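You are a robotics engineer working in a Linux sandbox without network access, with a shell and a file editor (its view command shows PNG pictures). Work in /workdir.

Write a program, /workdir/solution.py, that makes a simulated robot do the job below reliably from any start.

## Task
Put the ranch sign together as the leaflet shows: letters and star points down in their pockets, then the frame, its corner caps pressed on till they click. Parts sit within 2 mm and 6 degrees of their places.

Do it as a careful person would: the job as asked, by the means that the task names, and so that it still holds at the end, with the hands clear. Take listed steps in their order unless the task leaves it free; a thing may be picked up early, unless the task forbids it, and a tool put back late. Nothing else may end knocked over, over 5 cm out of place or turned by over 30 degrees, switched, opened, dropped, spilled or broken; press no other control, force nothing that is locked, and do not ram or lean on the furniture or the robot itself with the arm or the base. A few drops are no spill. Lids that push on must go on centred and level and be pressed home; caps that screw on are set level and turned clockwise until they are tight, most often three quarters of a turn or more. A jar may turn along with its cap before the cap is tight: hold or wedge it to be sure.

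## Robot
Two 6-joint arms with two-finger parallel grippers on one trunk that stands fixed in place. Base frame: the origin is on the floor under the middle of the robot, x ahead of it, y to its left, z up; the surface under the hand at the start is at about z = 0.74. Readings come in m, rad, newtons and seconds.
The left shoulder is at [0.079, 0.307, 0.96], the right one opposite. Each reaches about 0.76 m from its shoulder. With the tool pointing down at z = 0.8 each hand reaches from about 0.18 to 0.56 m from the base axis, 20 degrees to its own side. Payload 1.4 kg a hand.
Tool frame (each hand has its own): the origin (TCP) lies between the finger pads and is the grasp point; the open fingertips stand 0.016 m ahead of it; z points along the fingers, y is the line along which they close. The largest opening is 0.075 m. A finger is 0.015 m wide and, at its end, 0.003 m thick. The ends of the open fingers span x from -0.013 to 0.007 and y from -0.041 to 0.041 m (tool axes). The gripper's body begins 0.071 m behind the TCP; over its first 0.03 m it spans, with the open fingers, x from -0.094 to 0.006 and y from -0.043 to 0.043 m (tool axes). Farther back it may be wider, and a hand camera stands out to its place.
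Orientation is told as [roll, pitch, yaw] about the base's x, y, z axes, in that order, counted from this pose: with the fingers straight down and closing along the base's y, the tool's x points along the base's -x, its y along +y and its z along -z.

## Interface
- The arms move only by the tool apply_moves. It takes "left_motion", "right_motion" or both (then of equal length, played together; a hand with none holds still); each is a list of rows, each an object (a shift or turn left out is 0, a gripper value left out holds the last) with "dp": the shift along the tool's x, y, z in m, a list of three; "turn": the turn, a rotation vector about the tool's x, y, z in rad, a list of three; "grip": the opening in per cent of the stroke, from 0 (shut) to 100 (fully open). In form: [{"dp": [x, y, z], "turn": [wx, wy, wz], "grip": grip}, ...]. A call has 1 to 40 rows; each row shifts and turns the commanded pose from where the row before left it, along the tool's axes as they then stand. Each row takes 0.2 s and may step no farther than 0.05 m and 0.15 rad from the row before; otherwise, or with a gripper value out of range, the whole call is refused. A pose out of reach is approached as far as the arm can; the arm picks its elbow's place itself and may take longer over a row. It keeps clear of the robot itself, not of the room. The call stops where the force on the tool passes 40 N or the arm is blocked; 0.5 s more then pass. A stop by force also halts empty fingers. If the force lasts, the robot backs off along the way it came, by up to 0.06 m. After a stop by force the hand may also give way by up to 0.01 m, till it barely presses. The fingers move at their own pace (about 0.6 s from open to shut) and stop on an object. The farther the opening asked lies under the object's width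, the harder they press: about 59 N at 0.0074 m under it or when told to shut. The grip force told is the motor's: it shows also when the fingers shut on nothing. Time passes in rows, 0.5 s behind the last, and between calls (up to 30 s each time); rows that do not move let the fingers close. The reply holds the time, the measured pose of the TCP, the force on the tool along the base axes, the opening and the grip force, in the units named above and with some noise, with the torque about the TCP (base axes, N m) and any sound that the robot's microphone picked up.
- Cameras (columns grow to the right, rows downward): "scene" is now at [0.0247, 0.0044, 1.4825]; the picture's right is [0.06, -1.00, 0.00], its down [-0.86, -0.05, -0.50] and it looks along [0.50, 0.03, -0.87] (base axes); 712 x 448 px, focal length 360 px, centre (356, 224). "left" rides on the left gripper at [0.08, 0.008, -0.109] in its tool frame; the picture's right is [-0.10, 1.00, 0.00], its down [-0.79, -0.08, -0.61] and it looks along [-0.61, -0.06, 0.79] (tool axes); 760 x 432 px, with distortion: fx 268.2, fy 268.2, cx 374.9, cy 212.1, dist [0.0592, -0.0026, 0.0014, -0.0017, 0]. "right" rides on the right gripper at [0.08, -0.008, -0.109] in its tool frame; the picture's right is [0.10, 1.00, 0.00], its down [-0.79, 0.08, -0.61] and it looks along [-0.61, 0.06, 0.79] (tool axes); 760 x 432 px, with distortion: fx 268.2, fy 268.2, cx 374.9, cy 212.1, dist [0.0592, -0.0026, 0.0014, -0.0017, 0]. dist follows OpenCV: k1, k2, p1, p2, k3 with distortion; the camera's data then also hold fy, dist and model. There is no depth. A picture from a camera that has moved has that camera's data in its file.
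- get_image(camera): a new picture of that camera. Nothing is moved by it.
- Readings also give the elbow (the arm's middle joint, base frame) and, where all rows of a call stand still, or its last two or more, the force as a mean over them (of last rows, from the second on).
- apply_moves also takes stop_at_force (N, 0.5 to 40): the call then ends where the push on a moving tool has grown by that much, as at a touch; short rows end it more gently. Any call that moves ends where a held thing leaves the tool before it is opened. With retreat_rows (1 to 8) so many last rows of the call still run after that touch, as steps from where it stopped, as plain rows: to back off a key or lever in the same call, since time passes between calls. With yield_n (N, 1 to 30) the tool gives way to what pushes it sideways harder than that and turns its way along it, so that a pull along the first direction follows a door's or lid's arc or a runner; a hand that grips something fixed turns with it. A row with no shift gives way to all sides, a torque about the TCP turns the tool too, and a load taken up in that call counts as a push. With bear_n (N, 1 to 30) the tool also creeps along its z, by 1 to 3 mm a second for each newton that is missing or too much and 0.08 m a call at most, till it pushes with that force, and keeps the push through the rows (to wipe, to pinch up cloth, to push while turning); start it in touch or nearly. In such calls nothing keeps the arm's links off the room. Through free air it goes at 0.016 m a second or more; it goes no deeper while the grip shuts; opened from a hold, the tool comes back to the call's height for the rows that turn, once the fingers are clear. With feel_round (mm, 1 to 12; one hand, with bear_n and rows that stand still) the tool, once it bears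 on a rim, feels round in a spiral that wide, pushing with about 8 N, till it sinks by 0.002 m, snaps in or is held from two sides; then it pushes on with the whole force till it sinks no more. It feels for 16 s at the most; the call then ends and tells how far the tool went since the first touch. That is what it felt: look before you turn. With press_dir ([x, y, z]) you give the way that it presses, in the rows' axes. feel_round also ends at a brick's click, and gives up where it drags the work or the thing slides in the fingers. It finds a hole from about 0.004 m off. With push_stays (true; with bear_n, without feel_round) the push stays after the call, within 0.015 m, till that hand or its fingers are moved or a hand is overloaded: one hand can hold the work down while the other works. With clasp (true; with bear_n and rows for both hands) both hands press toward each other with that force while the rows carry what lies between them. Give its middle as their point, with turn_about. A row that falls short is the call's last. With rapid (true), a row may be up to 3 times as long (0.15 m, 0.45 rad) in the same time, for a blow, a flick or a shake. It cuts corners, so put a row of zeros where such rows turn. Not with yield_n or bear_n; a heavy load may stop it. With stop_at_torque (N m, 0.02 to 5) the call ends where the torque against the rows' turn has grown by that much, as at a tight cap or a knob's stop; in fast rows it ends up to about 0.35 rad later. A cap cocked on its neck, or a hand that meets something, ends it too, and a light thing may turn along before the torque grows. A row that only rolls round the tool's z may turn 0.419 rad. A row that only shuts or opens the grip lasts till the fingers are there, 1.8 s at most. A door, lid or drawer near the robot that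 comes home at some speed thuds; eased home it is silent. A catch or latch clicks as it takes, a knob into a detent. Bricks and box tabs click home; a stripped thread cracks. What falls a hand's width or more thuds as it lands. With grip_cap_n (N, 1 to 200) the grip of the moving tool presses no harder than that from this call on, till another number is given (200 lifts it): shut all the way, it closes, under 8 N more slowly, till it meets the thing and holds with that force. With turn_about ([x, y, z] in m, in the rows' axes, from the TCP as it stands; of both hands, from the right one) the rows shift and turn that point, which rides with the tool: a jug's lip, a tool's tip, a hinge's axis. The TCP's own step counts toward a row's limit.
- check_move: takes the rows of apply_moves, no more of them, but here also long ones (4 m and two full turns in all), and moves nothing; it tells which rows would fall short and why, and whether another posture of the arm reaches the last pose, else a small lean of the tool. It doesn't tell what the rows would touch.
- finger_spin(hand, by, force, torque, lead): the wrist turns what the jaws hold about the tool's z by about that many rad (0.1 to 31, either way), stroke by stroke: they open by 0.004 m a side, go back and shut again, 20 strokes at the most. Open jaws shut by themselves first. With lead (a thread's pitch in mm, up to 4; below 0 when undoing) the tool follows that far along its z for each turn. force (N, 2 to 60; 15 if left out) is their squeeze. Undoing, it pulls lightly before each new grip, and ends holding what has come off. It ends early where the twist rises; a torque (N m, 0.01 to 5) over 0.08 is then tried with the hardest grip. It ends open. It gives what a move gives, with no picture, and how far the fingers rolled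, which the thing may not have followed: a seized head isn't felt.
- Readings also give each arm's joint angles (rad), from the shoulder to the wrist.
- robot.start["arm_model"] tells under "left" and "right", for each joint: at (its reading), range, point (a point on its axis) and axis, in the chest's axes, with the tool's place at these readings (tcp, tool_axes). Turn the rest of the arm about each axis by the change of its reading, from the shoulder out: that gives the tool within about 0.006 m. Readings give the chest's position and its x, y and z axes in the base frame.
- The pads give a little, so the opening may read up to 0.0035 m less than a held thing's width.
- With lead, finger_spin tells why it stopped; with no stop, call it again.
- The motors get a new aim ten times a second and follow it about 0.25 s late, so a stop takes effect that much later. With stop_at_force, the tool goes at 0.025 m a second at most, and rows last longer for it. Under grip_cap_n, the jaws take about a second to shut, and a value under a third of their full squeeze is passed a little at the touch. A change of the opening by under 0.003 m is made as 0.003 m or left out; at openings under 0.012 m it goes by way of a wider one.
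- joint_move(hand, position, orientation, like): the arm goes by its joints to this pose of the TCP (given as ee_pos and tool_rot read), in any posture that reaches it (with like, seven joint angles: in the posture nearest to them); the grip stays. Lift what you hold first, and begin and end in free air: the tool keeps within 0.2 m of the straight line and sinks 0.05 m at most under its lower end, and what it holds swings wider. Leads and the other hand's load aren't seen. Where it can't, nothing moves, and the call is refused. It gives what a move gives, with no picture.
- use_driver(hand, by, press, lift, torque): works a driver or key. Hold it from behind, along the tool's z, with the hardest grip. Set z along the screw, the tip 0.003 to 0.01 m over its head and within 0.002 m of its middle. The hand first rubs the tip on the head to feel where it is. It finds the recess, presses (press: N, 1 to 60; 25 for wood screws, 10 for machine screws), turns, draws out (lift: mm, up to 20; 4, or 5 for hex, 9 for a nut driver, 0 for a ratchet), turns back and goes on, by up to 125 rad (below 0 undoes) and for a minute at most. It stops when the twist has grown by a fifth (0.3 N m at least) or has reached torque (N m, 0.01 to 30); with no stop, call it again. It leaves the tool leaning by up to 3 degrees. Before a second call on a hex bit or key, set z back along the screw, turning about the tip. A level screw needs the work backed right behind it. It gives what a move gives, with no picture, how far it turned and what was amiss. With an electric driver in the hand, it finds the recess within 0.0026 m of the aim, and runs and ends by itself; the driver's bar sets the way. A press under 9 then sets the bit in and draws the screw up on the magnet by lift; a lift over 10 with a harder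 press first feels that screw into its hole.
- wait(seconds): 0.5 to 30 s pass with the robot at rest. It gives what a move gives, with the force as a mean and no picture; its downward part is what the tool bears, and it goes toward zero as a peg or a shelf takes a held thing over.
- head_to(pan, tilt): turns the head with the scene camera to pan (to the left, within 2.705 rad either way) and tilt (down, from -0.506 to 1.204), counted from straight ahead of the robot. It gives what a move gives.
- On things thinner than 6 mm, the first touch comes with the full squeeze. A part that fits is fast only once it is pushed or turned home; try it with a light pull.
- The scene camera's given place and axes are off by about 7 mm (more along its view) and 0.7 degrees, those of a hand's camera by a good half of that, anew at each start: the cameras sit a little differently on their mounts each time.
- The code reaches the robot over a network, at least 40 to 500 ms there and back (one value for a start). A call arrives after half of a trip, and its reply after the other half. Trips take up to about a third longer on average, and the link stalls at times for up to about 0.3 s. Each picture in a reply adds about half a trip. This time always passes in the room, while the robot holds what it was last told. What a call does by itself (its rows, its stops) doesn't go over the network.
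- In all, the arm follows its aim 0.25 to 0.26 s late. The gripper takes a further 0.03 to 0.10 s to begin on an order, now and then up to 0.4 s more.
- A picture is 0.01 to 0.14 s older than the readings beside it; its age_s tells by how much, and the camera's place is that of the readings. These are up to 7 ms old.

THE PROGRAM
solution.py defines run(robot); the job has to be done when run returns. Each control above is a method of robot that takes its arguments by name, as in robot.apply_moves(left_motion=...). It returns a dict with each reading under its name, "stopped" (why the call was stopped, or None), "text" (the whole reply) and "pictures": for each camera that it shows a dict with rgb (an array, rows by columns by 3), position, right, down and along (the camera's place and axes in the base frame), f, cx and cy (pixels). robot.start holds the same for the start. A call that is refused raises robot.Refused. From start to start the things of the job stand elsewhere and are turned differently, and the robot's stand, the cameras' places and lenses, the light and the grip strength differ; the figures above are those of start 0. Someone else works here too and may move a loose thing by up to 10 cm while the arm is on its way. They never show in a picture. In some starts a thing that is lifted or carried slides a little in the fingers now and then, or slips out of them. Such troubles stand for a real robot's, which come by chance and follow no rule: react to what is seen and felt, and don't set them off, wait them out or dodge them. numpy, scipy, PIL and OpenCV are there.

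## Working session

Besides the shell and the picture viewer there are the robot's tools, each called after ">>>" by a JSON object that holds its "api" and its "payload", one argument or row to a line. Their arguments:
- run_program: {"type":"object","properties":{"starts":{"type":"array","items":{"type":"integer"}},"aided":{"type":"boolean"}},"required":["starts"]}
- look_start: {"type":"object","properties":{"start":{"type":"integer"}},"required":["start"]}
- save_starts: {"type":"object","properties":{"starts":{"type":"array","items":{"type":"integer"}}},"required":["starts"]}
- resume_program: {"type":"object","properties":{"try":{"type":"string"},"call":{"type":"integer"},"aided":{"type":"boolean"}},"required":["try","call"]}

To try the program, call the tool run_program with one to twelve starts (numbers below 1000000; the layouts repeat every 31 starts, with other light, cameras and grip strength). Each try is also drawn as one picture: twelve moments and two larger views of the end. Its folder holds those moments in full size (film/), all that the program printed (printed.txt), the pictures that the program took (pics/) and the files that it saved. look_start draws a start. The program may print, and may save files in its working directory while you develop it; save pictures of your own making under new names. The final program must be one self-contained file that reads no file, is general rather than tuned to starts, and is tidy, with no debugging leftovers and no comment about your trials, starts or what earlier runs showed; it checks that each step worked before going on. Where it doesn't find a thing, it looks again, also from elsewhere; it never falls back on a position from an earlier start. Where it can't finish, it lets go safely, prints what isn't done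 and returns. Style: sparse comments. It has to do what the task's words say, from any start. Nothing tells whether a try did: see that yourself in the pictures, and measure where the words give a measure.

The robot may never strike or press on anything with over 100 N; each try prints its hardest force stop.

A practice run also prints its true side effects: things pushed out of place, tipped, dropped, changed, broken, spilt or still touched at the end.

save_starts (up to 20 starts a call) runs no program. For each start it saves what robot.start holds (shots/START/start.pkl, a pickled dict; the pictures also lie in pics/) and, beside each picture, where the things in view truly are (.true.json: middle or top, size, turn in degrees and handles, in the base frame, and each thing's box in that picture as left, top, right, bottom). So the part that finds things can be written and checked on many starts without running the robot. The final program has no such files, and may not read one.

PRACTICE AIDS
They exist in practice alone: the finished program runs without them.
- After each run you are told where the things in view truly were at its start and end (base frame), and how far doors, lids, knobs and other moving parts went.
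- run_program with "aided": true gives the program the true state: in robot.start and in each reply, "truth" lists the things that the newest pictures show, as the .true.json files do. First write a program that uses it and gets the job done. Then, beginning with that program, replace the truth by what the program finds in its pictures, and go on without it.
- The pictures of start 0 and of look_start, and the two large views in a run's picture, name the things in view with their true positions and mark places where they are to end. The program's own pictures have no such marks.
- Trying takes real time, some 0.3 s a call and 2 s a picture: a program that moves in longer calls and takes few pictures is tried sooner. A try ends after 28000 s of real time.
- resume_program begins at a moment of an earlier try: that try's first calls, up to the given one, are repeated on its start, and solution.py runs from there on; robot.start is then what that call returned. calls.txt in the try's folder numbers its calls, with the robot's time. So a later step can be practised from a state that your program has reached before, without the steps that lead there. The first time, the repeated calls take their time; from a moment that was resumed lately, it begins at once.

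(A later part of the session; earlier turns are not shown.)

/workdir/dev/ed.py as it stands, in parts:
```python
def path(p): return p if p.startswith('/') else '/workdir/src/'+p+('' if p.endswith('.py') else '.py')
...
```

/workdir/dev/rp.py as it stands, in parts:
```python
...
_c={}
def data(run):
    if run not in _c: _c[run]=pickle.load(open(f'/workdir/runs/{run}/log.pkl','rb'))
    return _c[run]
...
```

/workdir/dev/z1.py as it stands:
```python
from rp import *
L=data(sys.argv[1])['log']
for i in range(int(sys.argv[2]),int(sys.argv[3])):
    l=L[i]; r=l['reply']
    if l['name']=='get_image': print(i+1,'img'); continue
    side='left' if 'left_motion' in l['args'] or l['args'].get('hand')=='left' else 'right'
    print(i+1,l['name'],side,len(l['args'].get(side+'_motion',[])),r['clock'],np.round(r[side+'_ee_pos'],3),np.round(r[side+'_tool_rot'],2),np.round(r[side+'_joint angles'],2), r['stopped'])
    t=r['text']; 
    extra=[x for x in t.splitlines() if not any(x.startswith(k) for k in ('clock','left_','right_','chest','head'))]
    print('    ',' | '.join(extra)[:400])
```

```bash
cd /workdir/dev; cat ../src/f_bench.py; cat ed.py
```

```text
# ---------------------------------------------------------------- what lies where


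class Part:
    """A part is sure once a hand has seen or set it close by, and doubted while it may have tumbled."""

    def __init__(self, kind, T):
        self.kind, self.T, self.shown, self.place = kind, T, T, None
        self.sure, self.doubted = False, False

    @property
    def shape(self):
        return self.kind.shape if self.place is None else self.kind.sunk


def alike(a, b):
    return a.kind.whole is b.kind.whole and norm((a.T - b.T)[:2, 3]) < 0.015


def twins(kind, T):
    """The poses in which the part looks the same."""
    return np.array([T @ pose(rz(a)) for a in np.arange(0, 2 * np.pi - 1e-6, kind.period or 10 * DEG)])


def outline_at(outline, T):
    return outline @ T[:2, :2].T + T[:2, 3]


class Block:
    """A convex obstacle with upright sides, under a level top and perhaps a slope (normal, offset)."""

    def __init__(self, corners, top, slope=None, give=0.0):
        P = self.corners = hull(np.array(corners, float))
        n = (np.roll(P, -1, 0) - P)[:, ::-1] * (1, -1)
        self.normals = n / np.linalg.norm(n, axis=1, keepdims=True)
        self.offsets, self.top, self.slope = (self.normals * P).sum(1) - give, top, slope

    def beside(self, X):
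        return (X[..., :2] @ self.normals.T - self.offsets).max(-1)

    def gap(self, X):
        gap = np.maximum(self.beside(X), X[..., 2] - self.top)
        return gap if self.slope is None else np.maximum(gap, X @ self.slope[0] - self.slope[1])


def level(T, z=None):
    return flat(T[0, 3], T[1, 3], T[2, 3] if z is None else z, yaw_of(T))


class Bench:
    """The board and the parts, in a frame that the board defines and that is close to the base frame."""

    def __init__(self, board):
        self.board, self.parts, self.others, self.leaflet, self.ruled_out = board, [], [], None, []

    def goal(self, kind, place):
        return self.board @ kind.places[place]

    def placed(self, kind):
        return {p.place: p for p in self.parts if p.kind is kind and p.place is not None}

    def loose(self, kinds=KINDS):
        return [p for p in self.parts if p.kind.whole in kinds and p.place is None]

    def open_places(self, kind):
        return [k for k in range(len(kind.places)) if k not in self.placed(kind)]

    def lacking(self, kinds):
        return [kind for kind in kinds for _ in self.open_places(kind)]

    def pinned(self, part):
        """For a rail that hangs on a pin, close to an open place: that place and the rail's pose in it."""
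        holes = np.outer((-1, 1), (part.kind.outline[:, 0].max() - 0.011, 0, 0))
        for place in self.open_places(part.kind) if part.kind in RAILS else ():
            for T in twins(part.kind, self.goal(part.kind, place)):
                off = np.linalg.norm((apply(part.T, holes) - apply(T, holes))[:, :2], axis=1)
                if off.min() < 0.007 and off.max() < 0.016:
                    return place, T

    def floor(self, xy):
        u, v = np.abs(apply(inv(self.board), (xy[0], xy[1], 0))[:2])
        tops = [p.T[2, 3] + p.kind.height for p in self.parts if p.place is not None and p.kind in RAILS
                and (np.abs(apply(inv(p.T), (xy[0], xy[1], 0))[:2]) < p.kind.outline.max(0)).all()]
        return max(tops + [FACE_Z if u < 0.160 and v < 0.114 else TABLE_Z])

    def blocks(self, without=None):
        B = self.board
        blocks = [Block(outline_at(box(179, 133) * MM, B), FACE_Z - 0.008),
                  Block(outline_at(box(160, 114) * MM, B), FACE_Z - 0.001),
                  Block(box(0.165, 0.43), 0.895),
                  Block(outline_at(box(0.1, 1) + (0.76, 0), B), 2.0)]
        blocks += [Block(outline_at(circle(4, x, y, 8) * MM, B), FACE_Z + PIN_TOP * MM) for x, y in PINS]
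        blocks += [Block(outline_at(p.kind.outline, p.T), p.T[2, 3] + min(p.kind.height, 0.018),
                         give=0.002 * (p.place is not None)) for p in self.parts if p is not without]
        return blocks + self.others + [self.leaflet] * bool(self.leaflet)

    def scenery(self, camera, without=None):
        """Shapes in painting order as (shape, pose in the camera's frame, part); True stands for the board."""
        eye, back = camera[:3, 3], inv(camera)
        rank = {SHORT: 1, LONG: 2, CAP: 4}
        rows = [(-1, 0, BOARD, self.board, True)]
        rows += [(4 * (p.T[2, 3] > FACE_Z + 0.003) if p.place is None else rank.get(p.kind, 0),
                  -norm(p.T[:3, 3] - eye), p.shape, p.T, p) for p in self.parts if p is not without]
        for x, y in PINS:
            foot = 16 if int(y < 0) in self.placed(LONG) else 8 if int(x < 0) in self.placed(SHORT) else 0
            rows.append((3, 0, PIN[foot], self.board @ shift(x * MM, y * MM), True))
        return [(shape, back @ T, owner) for _, _, shape, T, owner in sorted(rows, key=lambda r: r[:2])]


class Sight:
    """A picture of a hand's camera, with all that is expected in it."""

    def __init__(self, bench, arm):
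        self.bench, self.arm, self.body = bench, arm, arm.body
        self.view = arm.picture()
        self.hand = [gripper_shape(outlines, arm.sign, arm.width) for outlines in (FINGERS, PALM)]
        keep_sight(self)  #DEV

    def expected(self, camera):
        arm, hand = self.arm, inv(self.body.mount())
        rows = self.bench.scenery(camera, arm.held) + [(self.hand[0], hand, arm)]
        if arm.held:
            rows.append((arm.held.shape, hand @ arm.grasp, arm.held))
        return [r for r in rows + [(self.hand[1], hand, arm)]
                if r[2] is arm or self.view.inside(self.view.project(apply(r[1], r[0].V)), -150).any()]

    def fit(self, owners, frame, cov, reaches, gap=2.0, camera=None):
        rows = self.expected(self.body.camera() if camera is None else camera)
        moving = [k for k, r in enumerate(rows) if any(r[2] is o for o in owners)]
        if not moving:
            return Fit(frame)
        return self.view.fit([r[:2] for r in rows], moving, frame, cov, reaches, gap)

    def own_hand(self):
        """Learns where the lens sits from the gripper's outline."""
        body, hand = self.body, inv(self.body.mount())
        fit = self.view.fit([(shape, hand) for shape in self.hand], [0, 1], np.eye(4),
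                            spread(2.5, 2.5, 4, 0.3, 0.3, 0.3), (24, 10, 3, 2))
        if fit.share > 0.5:
            seen = body.mount()
            noise = fit.cov + np.diag(spread(0.2, 0.2, 0.4, 0.06, 0.06, 0.06) ** 2)
            body.learn(lambda z: inv(body.mount(z)) @ seen, fit.T, noise)
        return fit.share > 0.5

    def board(self, tries=2):
        """Finds the board and learns from it where the arm is."""
        body, board = self.body, self.bench.board

        def seen(z):
            return inv(body.camera(z)) @ board

        cov = 2 * body.doubt(seen) + np.diag(spread(0.5, 0.5, 0.5, 0.1, 0.1, 0.1) ** 2)
        root, rng, best = np.linalg.cholesky(cov), np.random.default_rng(1), Fit(None)
        owners = [True] + [p for p in self.bench.parts if p.place is not None]
        unsure = np.sqrt(np.trace(cov[:3, :3])) > 0.008
        for k in range(tries):
            frame = seen(body.z) @ to_pose(0.6 * (k > 0) * root @ rng.standard_normal(6))
            reaches = (40, 20, 8, 3, 2) if unsure else (20, 8, 3, 2) if k else (8, 3, 2)
            fit = self.fit(owners, frame, cov * (1 + 3 * (k > 0)), reaches, 4.0, board @ inv(frame))
            if fit.share > best.share and fit.count > 80:
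                best = fit
            if best.share > 0.55:
                break
        before = body.hand(body.q)  #DEV
        found = best.share > 0.42 or best.share > 0.33 and best.count > 450
        if found:
            body.learn(seen, best.T, 2 * best.cov)
        note('b%.2f/%d' % (best.share, best.count), *(('d%.1f' % (1e3 * norm((body.hand(body.q) - before)[:3, 3])),) if best.count else ()), end=' ')  #DEV
        return found

    def lying(self, part):
        """Finds the marked part, and learns where it lies."""
        body = self.body

        def seen(z):
            return inv(body.camera(z)) @ body.marked(z)

        frame, fits = seen(body.z), []
        cov = 2 * body.doubt(seen) + np.diag(spread(0.7, 0.7, 0.7, 0.3, 0.3, 0.5 * bool(part.kind.period) + 0.01) ** 2)
        loose = 2 * np.sqrt(cov[:2, :2].trace() / 2 + cov[5, 5] * part.kind.radius ** 2 / 4)
        reach = int(np.clip(loose * self.view.f / max(frame[2, 3], 0.1), 8, 36))
        for k in (0, -1, 1, -2, 2) if part.kind in RAILS else (0,):
            slide = shift(k * np.sqrt(cov[0, 0]))
            part.T = body.marked() @ slide
            fits.append(self.fit([part], frame @ slide, cov, (reach, 8, 3, 2)[int(reach < 12):]))
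        fit, part.T = max(fits, key=lambda fit: fit.merit), body.marked()
        found = fit.merit > 0.47 if part.kind in RAILS else fit.share > 0.4
        if found:
            ray = inv(frame)[:3, 3]
            noise = 2 * fit.cov + np.diag(spread(0.3, 0.3, 0.3, 2, 2, 0.5) ** 2)
            noise[:3, :3] += np.outer(ray, ray) * 0.025 ** 2
            body.learn(seen, fit.T, noise)
        note('p%.2f/%d' % (fit.share, fit.count), mmdeg(inv(part.T) @ body.marked())[[0, 1, 5]], end=' ')  #DEV
        part.T = body.marked()
        return found

    def recognise(self, part):
        """Tries each way that the part may lie or lean, and takes on the one that shows best."""
        camera, whole, floor = self.body.camera(), part.kind.whole, self.bench.floor(part.T[:2, 3])
        rail, upright, start = whole in RAILS, part.kind is whole, level(part.T, floor)
        step, turn = (np.pi, 2) if rail else (30 * DEG, 12)

        def attempt(kind, T, lift, tilt):
            part.kind, part.T = kind, T
            tilts = np.roll((tilt, tilt / (1 + 3 * rail)), int(kind is not whole))
            sigma = spread(5, 5, lift, *tilts, turn if kind.period else 0.01)
            fit = self.fit([part], inv(camera) @ T, sigma, (20, 8, 3, 2))
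            score = fit.merit + (0.04 if kind is whole else -0.06) if rail else fit.share * fit.count / (fit.count + 15)
            return score, kind, camera @ fit.T

        tries = [attempt(kind, start @ pose(rz(yaw + np.pi / 2 * (rail and (kind is whole) != upright))), 2, 1.5)
                 for kind in [whole] + TUMBLED if kind.whole is whole for yaw in np.arange(0, kind.period or 1e-6, step)]
        tries.sort(key=lambda row: -row[0])
        score, kind, T = tries[0]
        T = level(T, floor)
        note('r', [(round(s, 2), ([whole] + TUMBLED).index(k)) for s, k, _ in tries[:4]], end=' ')  #DEV
        if score < 0.66 or rail and kind is not whole:
            leaning = max((attempt(k, shift(z=up) @ U, 5, 12) for _, k, U in tries[:4] if k is whole or not rail
                           for up in (0, 0.008)), key=lambda row: row[0])
            note('lean %.2f' % leaning[0], round(tilt_of(leaning[2]) / DEG), end=' ')  #DEV
            if leaning[0] > score + 0.08 * (kind is whole or not rail):
                score, kind, T = leaning
        part.kind, part.T = kind, T
        return score > 0.42

    def in_hand(self):
        """Finds the held part between the pads, where it was taken or where it has slid to."""
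        arm, mount = self.arm, self.body.mount()

        def attempt(slide, turn, sigma, *reaches):
            arm.grasp = pose(ry(turn * DEG), slide * np.cross((0, 1, 0), arm.taken[:3, 2])) @ arm.taken
            return self.fit([arm.held], inv(mount) @ arm.grasp, carried(sigma, arm.grasp), (*reaches, 8, 3, 2))

        def moved(fit):
            return norm(to_vec(mount @ fit.T @ inv(arm.taken)) / spread(4, 4, 4, 8, 8, 8))

        def lead(other):
            likely = arm.held.kind in RAILS and moved(other) < moved(fit) + 0.5
            return other.merit - fit.merit - (0.02 if likely else 0.08)

        fit = attempt(0, 0, spread(1.5, 0.5, 1.5, 0.7, 2, 1))
        note('h%.2f' % fit.share, end='')  #DEV
        if fit.count and fit.share < 0.7:
            others = [attempt(0, turn, spread(5, 1, 5, 2, 8, 3), 24) for turn in (-12, 0, 12)]
            others += [attempt(slide * MM, 0, spread(4, 0.5, 1.5, 0.7, 2, 1), 16) for slide in (-12, -5, 5, 12)]
            other = max(others, key=lead)
            note('|%.2f' % other.share, end='')  #DEV
            if lead(other) > 0 and other.share > 0.3:
                fit = other
                note(' SLID', mmdeg(mount @ fit.T @ inv(arm.taken)), end=' ')  #DEV
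                arm.taken = mount @ fit.T
        note('', mmdeg(mount @ fit.T @ inv(arm.taken)), end=' ')  #DEV
        arm.grasp = mount @ fit.T if fit.share > 0.25 else arm.taken

    def rise(self, part):
        """How far the part's highest corner stands above its place, and the pose in which it shows."""
        kind, camera, home, place = part.kind, self.body.camera(), part.T, part.place

        def height(fit):
            return apply(inv(home) @ camera @ fit.T, np.insert(kind.outline, 2, 0, 1))[:, 2].max()

        tilts = np.minimum(0.003 / np.abs(kind.outline).max(0)[::-1], 0.07)
        fit = self.fit([part], inv(camera) @ home, np.r_[0.0004, 0.0004, 0.003, tilts, 0.0004 / kind.radius], (8, 3, 2))
        bar = fit.merit + 0.1
        for up, pitch in ((8, 0), (17, 0), (8, 3), (8, -3)) if kind in RAILS else ():
            part.T, part.place = home @ pose(ry(pitch * DEG), (0, 0, up * MM)), None
            perched = self.fit([part], inv(camera) @ part.T, spread(5, 3, 3, 2, 1, 1.5), (20, 8, 3, 2))
            if perched.merit > bar and height(perched) > 0.006 and tilt_of(camera @ perched.T) < 0.12:
                fit, bar = perched, perched.merit
        part.T, part.place = home, place
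        note('s%.2f/%d rise %.1f' % (fit.share, fit.count, height(fit) * 1e3), end=' ')  #DEV
        return (height(fit), camera @ fit.T) if fit.share > (0.35 if kind in RAILS else 0.52) else (np.inf, home)
def path(p): return p if p.startswith('/') else '/workdir/src/'+p+('' if p.endswith('.py') else '.py')
def sub(p,*pairs):
    p=path(p); s=open(p).read()
    for a,b in pairs:
        if s.count(a)!=1: print('!!! MISS',p,s.count(a),a[:90]); continue
        s=s.replace(a,b)
    open(p,'w').write(s)
def cut(p,a,b,new):
    p=path(p); s=open(p).read(); i=s.index(a); j=s.index(b,i+1) if b else len(s)
    open(p,'w').write(s[:i]+new+s[j:])
```

```bash
cd /workdir/dev; cat ../src/g_survey.py
```

```text
# ---------------------------------------------------------------- the table from the head's camera

CELL = 0.002
TABLE = np.array([(-0.64, -0.218), (0.64, -0.218), (0.64, 0.46), (-0.64, 0.46)])


def ramp(x, zero, one):
    return np.clip((x - zero) / (one - zero), 0, 1).astype(np.float32)


def disc(size):
    return cv2.getStructuringElement(cv2.MORPH_ELLIPSE, (size, size))


def blobs(mask, least):
    _, labels, stats, _ = cv2.connectedComponentsWithStats(mask.astype(np.uint8))
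    return [np.argwhere(labels == k)[:, ::-1] for k in np.argsort(-stats[:, 4]) if k and stats[k, 4] >= least]


class Chart:
    """A picture laid flat on a level plane; columns run along x and rows along y."""

    def __init__(self, view, camera, low, high, z, cell=CELL):
        self.eye, self.low, self.z, self.cell = camera[:3, 3], np.array(low), z, cell
        self.xy = np.stack(np.meshgrid(*(np.arange(a, b, cell) for a, b in zip(low, high))), -1)
        uv = view.project(apply(inv(camera), np.insert(self.xy, 2, z, -1)))
        self.rgb, self.seen = view.read(uv.clip(-1e4, 1e4), view.rgb), view.inside(uv)

    def cast(self, X, z):
        """Where the rays through these points meet another height."""
        return self.eye + (X - self.eye) * (self.eye[2] - z) / np.maximum(self.eye[2] - X[..., 2:], 0.02)

    def cells(self, X):
        return (self.cast(X, self.z)[..., :2] - self.low) / self.cell

    def point(self, cell, z):
        return self.cast(np.insert(self.low + np.array(cell) * self.cell, 2, self.z, -1), z)

    def cover(self, X, grow=0):
        mask = np.zeros(self.seen.shape, np.uint8)
        cv2.fillConvexPoly(mask, np.round(hull(self.cells(X))).astype(np.int32), 1)
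        return cv2.dilate(mask, disc(1 + 2 * grow)) > 0

    def turned(self, image, yaw):
        """The image turned so that the direction yaw runs along its rows, and the way back."""
        size = int(np.hypot(*image.shape))
        M = np.c_[rz(yaw)[:2, :2], np.array(image.shape[::-1]) / 2 - rz(yaw)[:2, :2] @ (size / 2, size / 2)]
        return cv2.warpAffine(image, M, (size, size), flags=cv2.INTER_LINEAR | cv2.WARP_INVERSE_MAP), M


def best_of(score):
    _, top, _, at = cv2.minMaxLoc(score)
    return top, np.array(at, float)


def find_board(view):
    chart = Chart(view, view.told, (0.22, -0.4), (0.85, 0.5), FACE_Z, 0.004)
    r, g, b = np.moveaxis(chart.rgb / np.median(chart.rgb[chart.seen], 0), -1, 0)
    brown, found = np.float32((r > 1.25 * b) & (r > 1.1 * g) & chart.seen), []
    for yaw in np.arange(-120, -59, 4) * DEG:
        image, back = chart.turned(brown, yaw)
        top, at = best_of(2 * cv2.blur(image, (89, 67)) - cv2.blur(image, (99, 77)))
        found.append((top, yaw, *chart.point(back @ (*at, 1), FACE_Z)))
    _, yaw, x, y, z = max(found)
    return flat(x, y, z, yaw)


class Survey:
    """Finds the loose parts, and whatever else stands on the table, by their colours and outlines."""

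    def __init__(self, view, bench=None, hands=(), camera=None, kinds=KINDS):
        self.view, self.bench, self.kinds = view, bench or Bench(find_board(view)), kinds
        self.camera = self.aim_camera(bench is None) if camera is None else camera
        if self.camera is None:
            return
        bench = self.bench
        table = apply(bench.board, np.insert(TABLE, 2, TABLE_Z - FACE_Z, 1))
        chart = self.chart = Chart(view, self.camera, table.min(0)[:2] - 0.05, table.max(0)[:2] + 0.03, FACE_Z)
        self.known = (chart.cover(table) | chart.cover(table + (0, 0, 0.018))) & chart.seen
        self.board = chart.cover(apply(bench.board, BOARD.V), 1)
        r, g, b = np.moveaxis(chart.rgb / self.table_grey(), -1, 0)
        brightest = np.maximum(r, np.maximum(g, b))
        self.cream, self.red = ramp(np.minimum(g, b), 1.12, 1.42), ramp(r - 1.9 * g + 0.5 * b, -0.1, 0.2)
        self.wood = ramp(r - b, 0.25, 0.5) * ramp(g, 0.7, 0.9) * ramp(np.abs(b / (g + 0.01) - 0.68), 0.17, 0.1)
        self.dark = ramp(brightest, 0.72, 0.5) * ramp(r - b, 0.2, 0.08)
        self.vivid = brightest - np.minimum(r, np.minimum(g, b)) > 0.35
        self.known &= cv2.morphologyEx(np.uint8(brightest < 0.62) * ~self.board, cv2.MORPH_OPEN, disc(17)) == 0
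        if camera is None:
            bench.leaflet = self.find_leaflet() or bench.leaflet
        if bench.leaflet:
            self.known &= ~chart.cover(bench.leaflet.sheet, 2)
        for points in hands:
            self.known &= ~chart.cover(points, 3)
        for part in bench.parts:
            if part.kind.whole in kinds:
                self.known &= ~chart.cover(apply(part.T, part.kind.shape.V), 1)

    def aim_camera(self, first):
        """Where the camera is, by the board's outline. The first picture fixes the board's own place."""
        bench, told = self.bench, self.view.told
        rows = [row for row in bench.scenery(told) if row[2] is True or row[2].place is not None]
        fit = self.view.fit([row[:2] for row in rows], range(len(rows)), inv(told) @ bench.board,
                            spread(15, 15, 8, 0.7, 0.7, 2), (16, 8, 3, 2), 3)
        if fit.share < 0.4:
            return None
        if first:
            bench.board = level(told @ fit.T, FACE_Z)
        return bench.board @ inv(fit.T)

    def table_grey(self):
        rgb, free = self.chart.rgb, self.known & ~self.board
        grey = np.median(rgb[free], 0)
        n = rgb / grey
        bare = np.float32(free & (np.ptp(n, axis=-1) < 0.15) & (n[..., 1] > 0.6) & (n[..., 1] < 1.25))
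        return (cv2.blur(rgb * bare[..., None], (41, 41)) + 0.1 * grey) / (cv2.blur(bare, (41, 41)) + 0.1)[..., None]

    def find_leaflet(self):
        """The upright white sheet, as an obstacle that leans back from its foot."""
        view, chart = self.view, self.chart
        grey = np.median(chart.rgb[self.known & ~self.board], 0)
        white = np.uint8((view.even > np.minimum(1.35 * grey, 235)).all(-1))
        white[int(0.62 * view.h):] = 0
        for pixels in blobs(white, 1500)[:3]:
            outline = np.float32(hull(pixels))
            quad = cv2.approxPolyDP(outline, 0.03 * cv2.arcLength(outline, True), True)[:, 0]
            if len(quad) != 4:
                continue
            quad = quad[np.argsort(-quad[:, 1])]
            rays = apply(self.camera, np.c_[(quad - view.c) / view.f, np.ones(4)])
            A, B, C, D = chart.cast(rays, TABLE_Z)
            if not 0.2 < norm(A - B) < 0.6 or norm(A + B - 2 * self.bench.board[:3, 3]) > 0.9:
                continue
            top = np.clip(chart.eye[2] - (chart.eye[2] - TABLE_Z) * norm(A - B) / norm(C - D), 0.9, 1.1)
            C, D = chart.cast(rays[2:], top)
            along = (B - A) / norm(B - A)
            normal = np.cross(along, (C + D - A - B) / 2)
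            normal *= np.sign(normal @ (chart.eye - A)) / norm(normal)
            back = -0.25 * normal[:2] / norm(normal[:2])
            feet = [A[:2] - 0.005 * along[:2], B[:2] + 0.005 * along[:2]]
            block = Block(feet + [p + back for p in feet], top, (normal, normal @ A + 0.005))
            block.sheet = np.array([A, B, C, D])
            return block

    def stencil(self, kind, T, origin, size):
        """Weights for a part's look at T: for its top or whole outline, and against a rim round it."""
        X, fine = apply(T, kind.shape.V), np.zeros((4 * size, 4 * size), np.uint8)
        cells = self.chart.cells(X) - origin
        loops = [cells[loop] for loop in kind.shape.faces[-1][0]] if kind in LETTER_KINDS else [hull(cells)]
        cv2.fillPoly(fine, [np.round(4 * loop + 1.5).astype(np.int32) for loop in loops], 255)
        inside = cv2.GaussianBlur(cv2.resize(fine, (size, size), interpolation=cv2.INTER_AREA) / np.float32(255),
                                  (0, 0), 0.6)
        weights = (2 * inside - 1) * cv2.dilate(np.uint8(inside > 0.5), disc(7))
        return np.float32(weights / np.abs(weights).sum())

    def small_parts(self, kinds, colour):
        """Candidates as (score, part) at each patch of this colour."""
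        chart, found = self.chart, []
        size = 2 * int(kinds[0].radius / CELL + 9)
        field = np.pad((2 * colour - 1) * self.known, size)
        solid = cv2.morphologyEx(np.uint8(colour * self.known > 0.5), cv2.MORPH_OPEN, disc(3))
        for cells in blobs(cv2.morphologyEx(solid, cv2.MORPH_CLOSE, disc(5)), 25)[:14]:
            middle = cells.mean(0).round()
            low, high = np.minimum(cells.min(0) + 3, middle - 6), np.maximum(cells.max(0) - 3, middle + 6)
            (x0, y0), (x1, y1) = (low + size // 2).astype(int), (high + 3 * size // 2).astype(int)
            floor = self.bench.floor(chart.point(middle, FACE_Z + 0.01))
            spot = chart.point(middle, floor + 0.012)
            for kind in kinds:
                yaws = np.arange(0, kind.period or 1e-6, 7.5 * DEG)
                scores = np.array([cv2.matchTemplate(field[y0:y1, x0:x1], self.stencil(
                    kind, flat(*spot[:2], floor, yaw), middle - size // 2, size), cv2.TM_CCORR) for yaw in yaws])
                for _ in range(1 + int(len(cells) * CELL ** 2 > 2.2 * kind.radius ** 2) * 2):
                    k, j, i = np.unravel_index(scores.argmax(), scores.shape)
                    at = chart.point(low + (i, j), floor + 0.012)
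                    found.append((scores[k, j, i], Part(kind, flat(*at[:2], floor, yaws[k]))))
                    scores[:, max(j - 6, 0):j + 7, max(i - 6, 0):i + 7] = -1
        return found

    def rails(self):
        chart, found = self.chart, []
        face = chart.cover(apply(self.bench.board, np.insert(box(0.16, 0.114), 2, 0, 1)), 0)
        field = np.float32((2 * self.wood - 1) * (self.known & (face | ~self.board)))
        field = cv2.resize(field, None, fx=0.5, fy=0.5, interpolation=cv2.INTER_AREA)
        for yaw in np.arange(0, 180, 1.5) * DEG:
            image, back = chart.turned(field, yaw)
            for kind in (LONG, SHORT):
                n = 2 * int(kind.outline[:, 0].max() / CELL / 2) + 1
                inside, longer, wider = (cv2.boxFilter(image, -1, size, normalize=False)
                                         for size in ((n, 5), (n + 12, 5), (n, 9)))
                score = (0.5 * inside / (5 * n) - 0.3 * (longer - inside) / 60 - 0.2 * (wider - inside) / (4 * n))
                score[inside < 0.3 * 5 * n] = 0
                for _ in range(3):
                    top, at = best_of(score)
                    if top < 0.4:
                        break
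                    cv2.rectangle(score, tuple((at - (n, 3)).astype(int)), tuple((at + (n, 3)).astype(int)), 0, -1)
                    cell = 2 * (back @ (*at, 1)) + 0.5
                    floor = self.bench.floor(chart.point(cell, FACE_Z + 0.016))
                    found.append((top, Part(kind, flat(*chart.point(cell, floor + 0.016)[:2], floor, yaw))))
        return found

    def loose_parts(self):
        """The best candidates that don't overlap, no more of a kind than are still to be placed."""
        found = (self.small_parts(LETTER_KINDS, self.cream) + self.small_parts([STAR], self.red)
                 + self.small_parts([CAP], self.dark) + self.rails())
        parts, taken = [], np.zeros(self.known.shape, bool)
        for score, part in sorted(found, key=lambda row: -row[0]):
            kind = part.kind
            if (score < 0.45 or kind not in self.kinds or any(alike(p, part) for p in self.bench.ruled_out)
                    or sum(p.kind.whole is kind for p in parts + self.bench.parts) >= len(kind.places)):
                continue
            cover = self.chart.cover(apply(part.T, np.insert(kind.outline, 2, kind.height, 1)))
            if (cover & taken).sum() < 0.25 * cover.sum():
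                part.score = score  #DEV
                parts.append(part)
                taken |= cover
        return parts

    def obstacles(self, parts):
        chart, rest = self.chart, (self.vivid | (self.cream > 0.5)) & self.known & ~self.board
        for part in parts:
            rest &= ~chart.cover(apply(part.T, part.kind.shape.V), 4)
        things = [chart.point(cells, TABLE_Z + 0.012)[:, :2] for cells in blobs(cv2.erode(np.uint8(rest), disc(3)), 60)]
        return [Block(grown(hull(P), 0.003), TABLE_Z + 0.045) for P in things]
```

```bash
cd /workdir/dev; sed -n 28,108p ../runs/042_start237/out.txt | sed -e 's/b0\.[0-9]*\/[0-9]* //g' | cut -c1-330; echo; sed -n 60,72p ../runs/042_start234/out.txt | sed -e 's/b0\.[0-9]*\/[0-9]* //g' | cut -c1-330
```

```text
257 EXAMINE star point [ 0.557 -0.215] #140 r [(0.87, 0), (0.85, 0), (0.84, 0), (0.78, 0)] is 0 
260 star point right lean 10 to None #143 d1.9 p0.71/180 [ 2.1 -4.6 -0.5] over [-0.8 -0.5 2.5] #146 p0.47/130 [ 0. 0.1 -0.1] miss [-3.4 -0.2 -1.1] miss [2. 0.3 1.1] w-0.9 w-1.7 
#152 d2.2 h0.40|0.40 [-0.8 0.3 1.7 0.2 -1.3 -0.1] down [-1.3 1.3 0.2 0.4 0.2 -0.2]
294 star point left lean 0 to 1 #159 d1.6 p0.83/178 [1.8 1. 0.3] over [-1.5 0.7 1.5] #162 p0.80/210 [-0.1 0.1 -0. ] miss [-3. 0.8 -0.5] miss [0.1 0.6 0. ] w-0.9 w-1.7 
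  try 0 #168 d1.7 h0.45|0.45 [ 1.1 0.2 -1.3 0.4 -0.2 -0.6] end [-0.3 0.7 1. 0.1 -0.2 -0.3] HOME
#173 d0.6 s0.19/37 rise -1.9 #175 d1.6 s0.27/49 rise -0.2 inspected star point 0 1
#177 d1.6 s0.17/31 rise -3.5 inspected star point 0 1
LOOSE star point 
  LEFT False 
340 EXAMINE star point [0.523 0.193] #179 d1.1 r [(0.26, 5), (0.23, 3), (0.2, 6), (0.19, 4)] lean 0.44 13 is 6 
343 star point left lean 0 to None #181 d1.2 r [(0.44, 6), (0.41, 3), (0.4, 3), (0.36, 0)] lean 0.50 15 #183 d0.6 p0.24/40 [0. 0. 0.] p0.24/40 [0. 0. 0.] 
TROUBLE the part isn't where it was
look [0.484 0.167] 18 2 True [('star point', 0.73, True)]
362 EXAMINE star point [0.517 0.197] #188 d2.0 r [(0.33, 3), (0.27, 5), (0.25, 3), (0.22, 5)] lean 0.47 23 is 5 
366 star point right lean 10 to None #191 p0.94/214 [0.7 4.2 1. ] over [0.7 0.9 0.3] #194 p0.82/247 [-0.3 0.1 -0. ] miss [-0.3 0.2 1.5] w-0.9 w-1.3 
#199 d1.9 h0.35|0.38 [-2.4 0.2 2.7 0.4 -2.3 0.3] down [-1.1 0. 0.3 -0. 0.4 -0.2]
395 star point left lean 10 to 4 #206 d0.7 p0.67/139 [1.5 0.5 0.1] over [-0.5 1.2 -1.1] #209 p0.58/155 [0.1 0.3 0.1] miss [-0.9 0.1 -1.5] w-0.9 w-1.7 
  try 0 #214 d1.9 h0.52|0.56 [ 0.7 -0.2 -0.7 -0.2 -0.7 -0. ] end [ 0.5 2.1 0.1 0.8 -0.1 -0.1] HOME
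#219 d0.9 s0.73/163 rise -0.1   LEFT True 
430 star point right lean 46 to None #222 p0.72/198 [-3.1 -8.3 5.6] over [-1.8 -0.7 -3.8] #225 p0.59/121 [2.1 1.6 0.4] miss [-4.2 0.6 2. ] miss [4.6 0.2 4.9] miss [ 0.5 0.2 -0.5] w-0.9 w-1.7 
#232 d3.0 h0.61|0.62 [-2.3 0. 4.6 -0.8 0.1 -0.9] down [ 1.3 1.5 -1. 0.1 -0.3 0.1]
462 star point left lean 10 to 3 #239 d1.9 p0.92/200 [-1.1 0.7 -0.3] over [-0.4 0.9 -0.7] #242 p0.86/236 [-0. -0.1 0. ] miss [-2.8 2.6 -2.1] miss [ 2.5 -2.1 0.8] miss [ 0.1 -0.1 1.5] w-0.9 w-1.7 
  try 0 #249 d1.3 h0.64|0.68 [ 0.7 0.2 -1.1 0.4 -1.6 -0.7] end [-2.5 -0.1 -0.6 -0.1 0.4 -0.1] HOME
#254 d1.8 s0.88/187 rise 0.4   LEFT True 
502 DRAG star point left 30 [0.503 0.198] [ 6.1 -4.8 20.727] #256 d1.6 p0.50/78 [ 6.8 1.5 -1.2] #258 p0.19/40 [0. 0. 0.] over [-0.39 -0.069 9.012] on [-5.17 0.229 -5.682] #260 off [-41.506 41.655 -9.044]
#262 look [0.484 0.167] 18 2 True [('star point', 0.64, True)]
520 EXAMINE star point [0.515 0.213] #268 d1.5 r [(0.68, 4), (0.67, 4), (0.4, 3), (0.39, 3)] is 4 
524 star point left lean 0 to None #270 d0.8 r [(0.83, 4), (0.83, 4), (0.82, 4), (0.37, 0)] #272 d0.8 p0.90/151 [ 2.3 0.8 -0.4] over [-2. -0.4 -1.2] #275 p0.68/121 [-0.1 0.5 0.1] miss [-3.5 1. -0.9] miss [ 1.2 -0.2 -0.9] w-6.5 w-7.3 
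TROUBLE the fingers didn't close on the part
look [0.484 0.167] 18 2 True [('star point', 0.73, True)]
551 EXAMINE star point [0.509 0.219] #285 d1.5 r [(0.79, 6), (0.72, 6), (0.71, 6), (0.39, 5)] is 6 
554 star point left lean 0 to None #287 d1.4 r [(0.86, 6), (0.86, 6), (0.86, 6), (0.4, 0)] #289 d0.2 p0.89/123 [-0.6 -1.1 1.3] over [-1.8 0.7 -0.4] #292 p0.78/131 [ 0.2 -0.2 -0.2] miss [-0.5 0.3 1.1] w-6.1 w-6.9 
#297 d2.0 down [-0.9 0.1 1.3 -0.4 -0.3 -0.1]
(resync [-1.5 -9.4 3.3 0. -0.1 0.2] )
look [0.484 0.167] 18 2 True [('star point', 0.57, True)]
595 EXAMINE star point [ 0.392 -0.094] #306 d4.8 r [(0.81, 6), (0.8, 6), (0.8, 6), (0.35, 4)] is 6 
601 star point right lean 0 to None #309 d1.5 r [(0.66, 6), (0.65, 6), (0.65, 6), (0.32, 4)] #311 d0.3 p0.62/106 [-0.3 0.3 -0.1] over [-0.2 0.3 -0.1] #314 p0.71/122 [ 0.1 -0.2 -0.1] miss [-1. 0.5 0.1] w-6.5 w-6.9 
#319 d1.1 down [-3.5 0.1 -0.4 0.1 0.2 -0.1]
look [0.484 0.167] 18 2 True [('star point', 0.91, True)]
644 EXAMINE star point [ 0.42 -0.09] #327 d3.2 r [(0.78, 5), (0.77, 5), (0.77, 5), (0.46, 3)] is 5 
651 star point right lean 0 to None #330 d1.0 r [(0.74, 5), (0.74, 5), (0.74, 5), (0.4, 3)] #332 d0.6 p0.80/109 [-0.5 0.2 -3.3] over [1.4 0.4 0.2] #335 p0.64/114 [ 0.2 -0.4 -0.1] miss [-0.2 1. 1.7] w-1.3 STOP stopped in row 1 (right hand): the held thing left the tool; the commanded pose is now the measured one

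TROUBLE stopped in row 1 (right hand): the held thing left the tool; the commanded pose is now the measured one
look [0.484 0.167] 18 2 True [('star point', 0.91, True)]
681 EXAMINE star point [ 0.418 -0.086] #343 d2.5 r [(0.83, 5), (0.83, 5), (0.52, 3), (0.52, 3)] is 5 
687 star point right lean 10 to None #346 d1.4 r [(0.74, 5), (0.74, 5), (0.48, 3), (0.44, 3)] #348 d0.4 p0.80/120 [ 0.9 -0.4 -2.8] over [ 0.3 -0.9 -1. ] #351 p0.36/82 [0. 0. 0.] miss [-1.6 0.1 0.6] w-2.5 STOP stopped in row 1 (right hand): the held thing left the tool; the commanded pose is now the measured one

TROUBLE stopped in row 1 (right hand): the held thing left the tool; the commanded pose is now the measured one
look [0.484 0.167] 18 2 True [('star point', 0.91, True)]
718 EXAMINE star point [ 0.414 -0.086] (resync [ 0.9 12. 0.6 -0.7 0.2 0.1] )
#360 d2.8 r [(0.82, 5), (0.81, 5), (0.53, 3), (0.52, 3)] is 5 
725 star point right lean 20 to None #363 d1.2 r [(0.55, 5), (0.45, 3), (0.23, 6), (0.19, 3)] lean 0.56 2 #365 d0.5 p0.67/135 [ 0.4 -0.4 -2.5] over [2. 1.8 0.5] #368 p0.64/98 [ 0. -0.1 0.3] miss [-0. 1.7 1.2] w-3.3 STOP stopped in row 1 (right hand): the held thing left the tool; the commanded pose is now the measured one

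TROUBLE stopped in row 1 (right hand): the held thing left the tool; the commanded pose is now the measured one
look [0.484 0.167] 18 2 True [('star point', 0.89, True)]
756 EXAMINE star point [ 0.414 -0.084] #376 d2.3 r [(0.84, 5), (0.84, 5), (0.58, 3), (0.55, 3)] is 5 
762 DRAG star point right 40 [ 0.68 -0.136] [-7.787 1.775 17.5 ] #379 p0.92/255 [ 2.2 -4.2 -4.2] #381 p0.67/199 [-0.1 0.1 0. ] over [-0.554 -0.696 8.894] on [ 0.21 -1.002 -2.477] #383 off [-48.541 -8.44 -0.583]
#385 look [0.484 0.167] 18 2 True [('star point', 0.83, True)]
791 EXAMINE star point [ 0.634 -0.144] #391 d2.0 r [(0.8, 0), (0.8, 0), (0.79, 0), (0.78, 0)] is 0 
795 star point right lean 46 to None (resync [ 8.3 -1. 5.1 0.8 0.9 -0.6] )
#394 p0.66/170 [ 2.2 -0.8 1.4] over [ 1.2 -0.4 1.5] #397 p0.31/78 [0. 0. 0.] miss [-1.9 -1.7 -2.9] miss [ 0.8 2. -0.1] w-0.9 w-1.7 
#403 d2.2 h0.58|0.61 [-1.4 0.2 2.4 0.4 -0.4 -0.9] down [ 1.4 1.9 -0.6 0.2 -0.1 -0.3]
823 star point left lean 0 to 1 (resync [-4.2 -7.5 -3. 0.5 -0.1 -0. ] )
#411 d2.2 p0.69/156 [-2.4 -1. 0.5] over [ 0.2 -1.1 -1.1] #414 p0.73/179 [-0. -0.2 -0.1] miss [ 0.5 -0.3 0.1] w-0.9 w-1.7 
  try 0 #419 d2.8 h0.46|0.47 [-0.3 0.3 1.5 0.4 -0.5 0.1] end [-0.6 0.6 -2.1 0.2 0.4 0.2] HOME
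#424 d1.9 s0.58/117 rise 0.6   LEFT True 
855 DRAG star point right 30 [ 0.417 -0.085] [ 6.1 3.726 14.878] #427 d1.8 p0.57/98 [ 0.9 0.6 -0.7] #429 p0.52/96 [-0.1 0.1 0.1] over [-0.99 -1.12 10.178] on [-0.666 -0.53 -0.781] #431 off [-41.784 -34.009 -3.5 ]
#433 look [0.484 0.167] 18 2 True [('star point', 0.88, True)]
880 EXAMINE star point [ 0.368 -0.116] #439 d2.9 r [(0.84, 5), (0.83, 5), (0.59, 3), (0.58, 3)] is 5 
886 star point right lean 0 to None #442 r [(0.79, 5), (0.78, 5), (0.74, 5), (0.46, 3)] #444 p0.88/168 [ 2.5 -0.4 -0.9] over [ 0.3 -0.1 -0.2] #447 p0.88/224 [ 0.1 -0.3 -0.2] miss [-0.8 1.6 -0.3] w-1.3 w-3.3 
#452 d2.9 down [ 0.2 -2.1 -0.5 0.1 -0.1 -0.5]
look [0.484 0.167] 18 2 True [('star point', 0.74, True)]
929 EXAMINE star point [ 0.42 -0.034] #460 d0.5 r [(0.67, 3), (0.67, 3), (0.39, 5), (0.39, 5)] is 3 
935 star point right lean 0 to None #463 d1.2 r [(0.74, 5), (0.74, 5), (0.71, 5), (0.46, 3)] OTHER LIE
946 star point right lean 0 to None #465 d0.3 r [(0.73, 5), (0.72, 5), (0.71, 5), (0.4, 3)] #467 d0.4 p0.78/126 [-0.1 -0. -0.3] over [-0. -0.5 0.9] #470 p0.83/169 [-0.2 -0.1 -0.1] miss [-1.4 1.1 -0.1] w-0.6 w-1.7 
#475 d1.6 down [-0.7 -0.5 -0.9 -0.1 0.2 -0.3]
look [0.484 0.167] 18 2 True [('star point', 0.89, True)]
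979 EXAMINE star point [ 0.424 -0.054] #483 d2.2 r [(0.51, 0), (0.51, 0), (0.36, 5), (0.35, 4)] lean 0.51 1 is 0 
985 star point left lean 20 to 2 #485 d1.3 p0.87/201 [ 1.7 -0.1 -0.3] over [-0.9 1.9 -0.8] #488 p0.54/143 [-0.5 0.1 0. ] miss [-2.4 2.8 -1.9] miss [ 1. -2.3 1.2] w-0.9 w-1.7 
  try 0 #494 d2.2 h0.63|0.66 [-1.6 0.1 1.6 -0. -1.2 -0.5] end [ 0. -0.8 -1.2 0.3 0. 0.4] HOME
#499 d1.1 s0.76/167 rise 0.3   LEFT True 

559 DRAG star point right 30 [ 0.595 -0.099] [ 6.1 4.8 20.727] #292 p0.79/138 [-4.1 -0.8 -0.2] #294 p0.73/138 [0.4 0.1 0.3] over [ 0.059 -1.422 10.776] on [ 0.478 -0.819 -1.715] #296 off [-47.074 -25.422 -4.157]
#298 look [0.487 0.192] 18 2 True [('star point', 0.94, True)]
582 EXAMINE star point [ 0.533 -0.124] #304 d0.9 r [(0.79, 3), (0.74, 3), (0.7, 3), (0.64, 5)] is 3 
586 star point right lean 0 to None #306 r [(0.85, 5), (0.85, 5), (0.83, 5), (0.55, 3)] OTHER LIE
594 star point right lean 0 to None #308 r [(0.83, 5), (0.82, 5), (0.82, 5), (0.52, 3)] #310 p0.94/144 [ 0.2 -1. 0.3] over [-0.8 1.1 -1. ] #313 p0.92/176 [ 0.5 -0.6 0. ] miss [-0.3 -1.3 -0.1] w-1.6 w-2.4 
#318 d2.4 down [ 0.3 1.3 -0.4 0.2 -0.2 -0.6]
look [0.487 0.192] 18 2 True [('star point', 0.93, True)]
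630 EXAMINE star point [ 0.424 -0.067] #326 d2.4 r [(0.78, 0), (0.78, 0), (0.74, 0), (0.45, 5)] is 0 
636 star point left lean 20 to 3 #328 p0.81/192 [ 1.1 -0.4 0.1] over [0.7 0. 0.5] #331 p0.68/192 [-0.2 -0.4 -0.2] miss [0.1 0.2 0. ] w-0.8 w-1.6 
  try 0 #336 d1.1 h0.50|0.52 [ 0.2 -0.3 -1.1 0.1 -2. 0.2] end [-0.2 -1.1 0.1 0.2 0.2 0. ] HOME
#341 d0.7 s0.78/178 rise 0.8   LEFT True 
#343 d0.9 s0.80/114 rise 0.4 s0.69/145 rise 0.4 s0.75/135 rise 0.5 s0.75/74 rise 0.5 s0.80/176 rise 0.5 inspected star point 5 5
look [0.487 0.192] 18 2 True []
```

```bash
cd /workdir/dev; python rp.py "[('042_start237',[168,173,175,179,183,188])]" "n=2,scale=.85,board=False"; python z1.py 042_start237 168 173 | cut -c1-200
```

```text
169 apply_moves left 35 328.4 [0.521 0.172 0.776] [-0.01 -0.02  1.54] [0.19 0.96 0.   1.24 0.94 1.59 1.73] None
     left joints allow a turn about the tool's z of: [3.84, -0.175]
170 apply_moves left 2 329.4 [0.525 0.171 0.78 ] [-0.02 -0.02  1.54] [0.19 0.96 0.   1.23 0.94 1.59 1.73] None
     left joints allow a turn about the tool's z of: [3.84, -0.175]
171 apply_moves left 1 330.4 [0.523 0.171 0.779] [-0.01 -0.02  1.54] [0.19 0.96 0.   1.23 0.95 1.59 1.73] None
     left joints allow a turn about the tool's z of: [3.84, -0.175]
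172 apply_moves left 6 332.2 [0.522 0.172 0.824] [-0.02 -0.02  1.54] [0.19 0.88 0.   1.18 1.06 1.59 1.73] None
     left joints allow a turn about the tool's z of: [3.84, -0.175]
173 img
```

View /workdir/view/a.png

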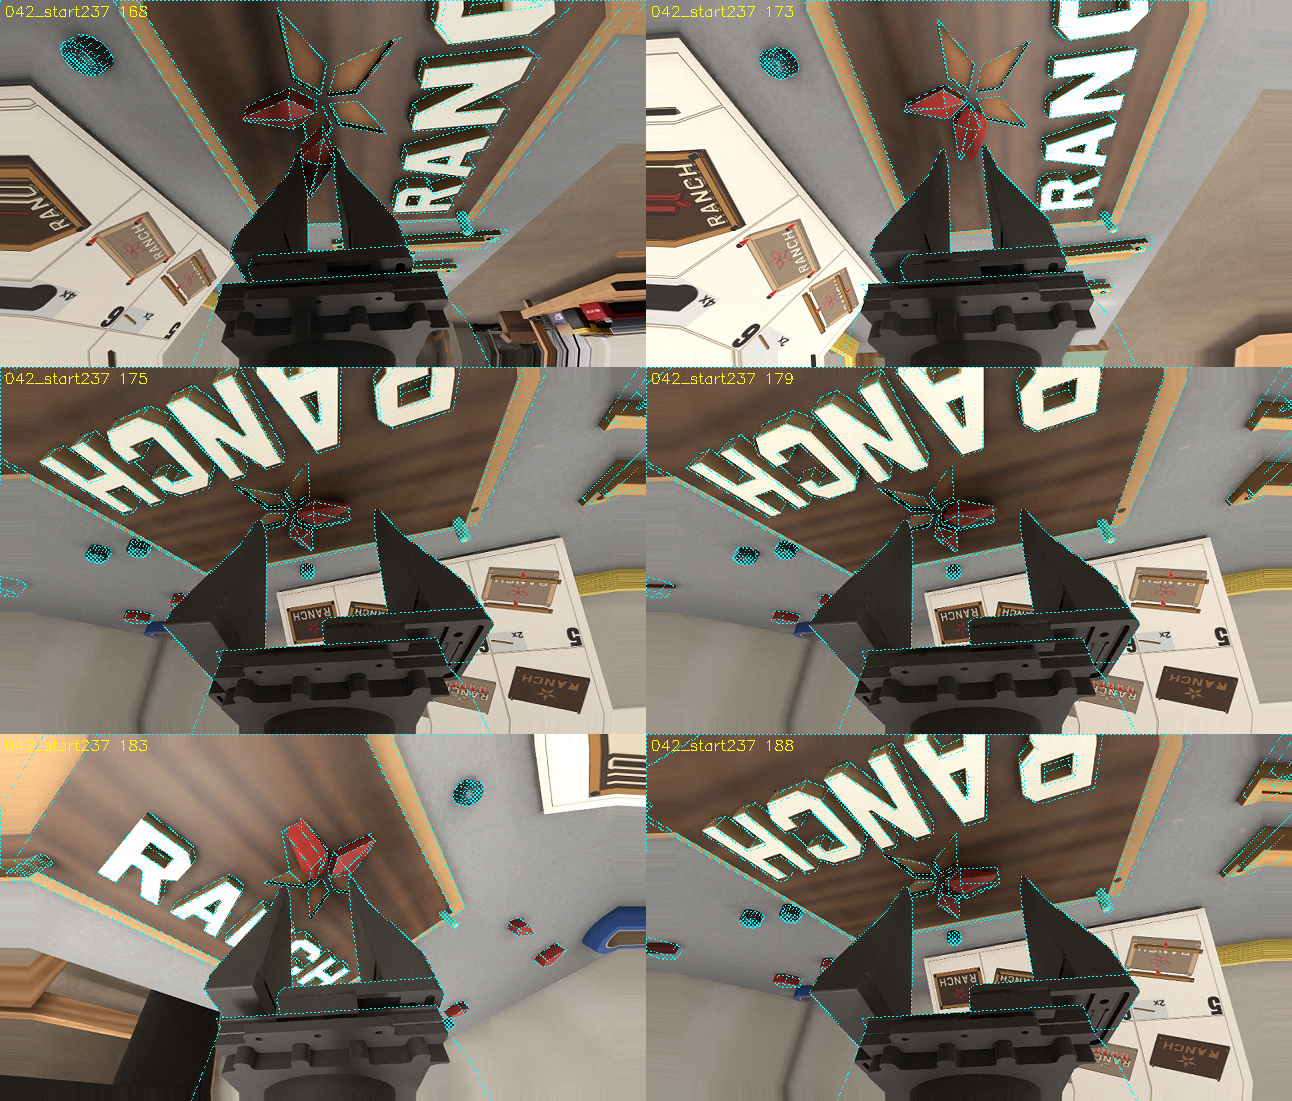

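```bash
cd /workdir/dev; grep -n "POCKET" ../src/c_parts.py | head -2; cat > z5.py <<'E'
from rp import *
rows=[]
for run in sorted(os.path.basename(f) for p in sys.argv[1:] for f in glob.glob('/workdir/runs/'+p)):
    try: L=data(run)['log']
    except Exception: continue
    for i,l in enumerate(L[:-4]):
        if l['name']!='apply_moves': continue
        side='left' if 'left_motion' in l['args'] else 'right'
        n=len(l['args'][side+'_motion']); r=l['reply']
        if not (33<=n<=37 and L[i-1]['name']=='get_image' and r[side+'_gripper_width']>.015 and r[side+'_grip_force']>10): continue
        j=next((j for j in (i+1,i+2) if L[j]['name']=='apply_moves' and 'grip' in L[j]['args'].get(side+'_motion',[{}])[0]),None)
        if j is None: continue
        p=np.array(r[side+'_ee_pos'])
        rows.append((run,i+1,r[side+'_gripper_width'],(L[j-1]['reply'][side+'_ee_pos']-p)*1e3,(L[j]['reply'][side+'_ee_pos']-p)*1e3))
    _c.clear() if False else None
for nm,sel in (('star',lambda w:w<.03),('letter',lambda w:w>.03)):
    R=[r for r in rows if sel(r[2])]
    a=np.array([r[3] for r in R]); b=np.array([r[4] for r in R])
    print(nm,len(R),'relax z pct',np.percentile(a[:,2],[5,50,80,90,97,100]).round(1),'xy',np.percentile(np.hypot(*a[:,:2].T),[50,90,97,100]).round(1))
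    print('   open z',np.percentile(b[:,2],[5,50,80,90,97,100]).round(1),'xy',np.percentile(np.hypot(*b[:,:2].T),[50,90,97,100]).round(1))
    for r in sorted(R,key=lambda r:-r[3][2])[:6]: print('   ',r[0],r[1],r[3].round(1),r[4].round(1))
E
python z5.py '03[1-6]_*' '042_*'
```

```text
6:POCKET, PIN_TOP = 4.4, 24.5
21:KITE_POCKET = np.array([(0, -23.6), (11.13, -8.05), (0, 27.1), (-11.13, -8.05)])
star 99 relax z pct [-0.2  0.3  0.6  1.   1.4  3.4] xy [0.4 1.1 1.4 4. ]
   open z [-0.2  0.5  0.7  1.2  2.4  6.3] xy [0.9 2.  2.3 2.8]
    042_start237 169 [ 3.9 -0.7  3.4] [ 2.6 -0.9  2.7]
    031_start193 157 [ 0.1 -0.8  2.9] [ 0.3 -0.9  3.1]
    042_start236 198 [ 0.5 -0.5  1.6] [ 1.  -0.8  1.8]
    031_start61 198 [ 0.9 -0.3  1.4] [ 1.3 -0.1  1.4]
    042_start231 152 [0.3 0.5 1.3] [0.7 1.  1.5]
    042_start233 182 [0.1 0.  1.3] [0.2 0.  1.4]
letter 100 relax z pct [-0.2  0.2  0.5  0.8  1.   1.9] xy [0.5 1.2 1.4 1.6]
   open z [-0.4  0.2  0.4  0.7  1.   2.6] xy [0.7 1.3 1.8 2. ]
    033_start138 65 [0.5 0.1 1.9] [0.8 1.2 2.6]
    042_start233 66 [0.9 0.4 1.8] [0.7 0.5 1.7]
    042_start234 110 [0.4 0.1 1.2] [0.8 0.6 0.1]
    031_start67 111 [ 1.2 -0.1  1. ] [1.1 0.  0.8]
    042_start231 73 [0.1 1.2 1. ] [-0.3  1.1  1. ]
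    031_start61 75 [0.3 0.3 0.9] [0.2 0.3 0.8]
```

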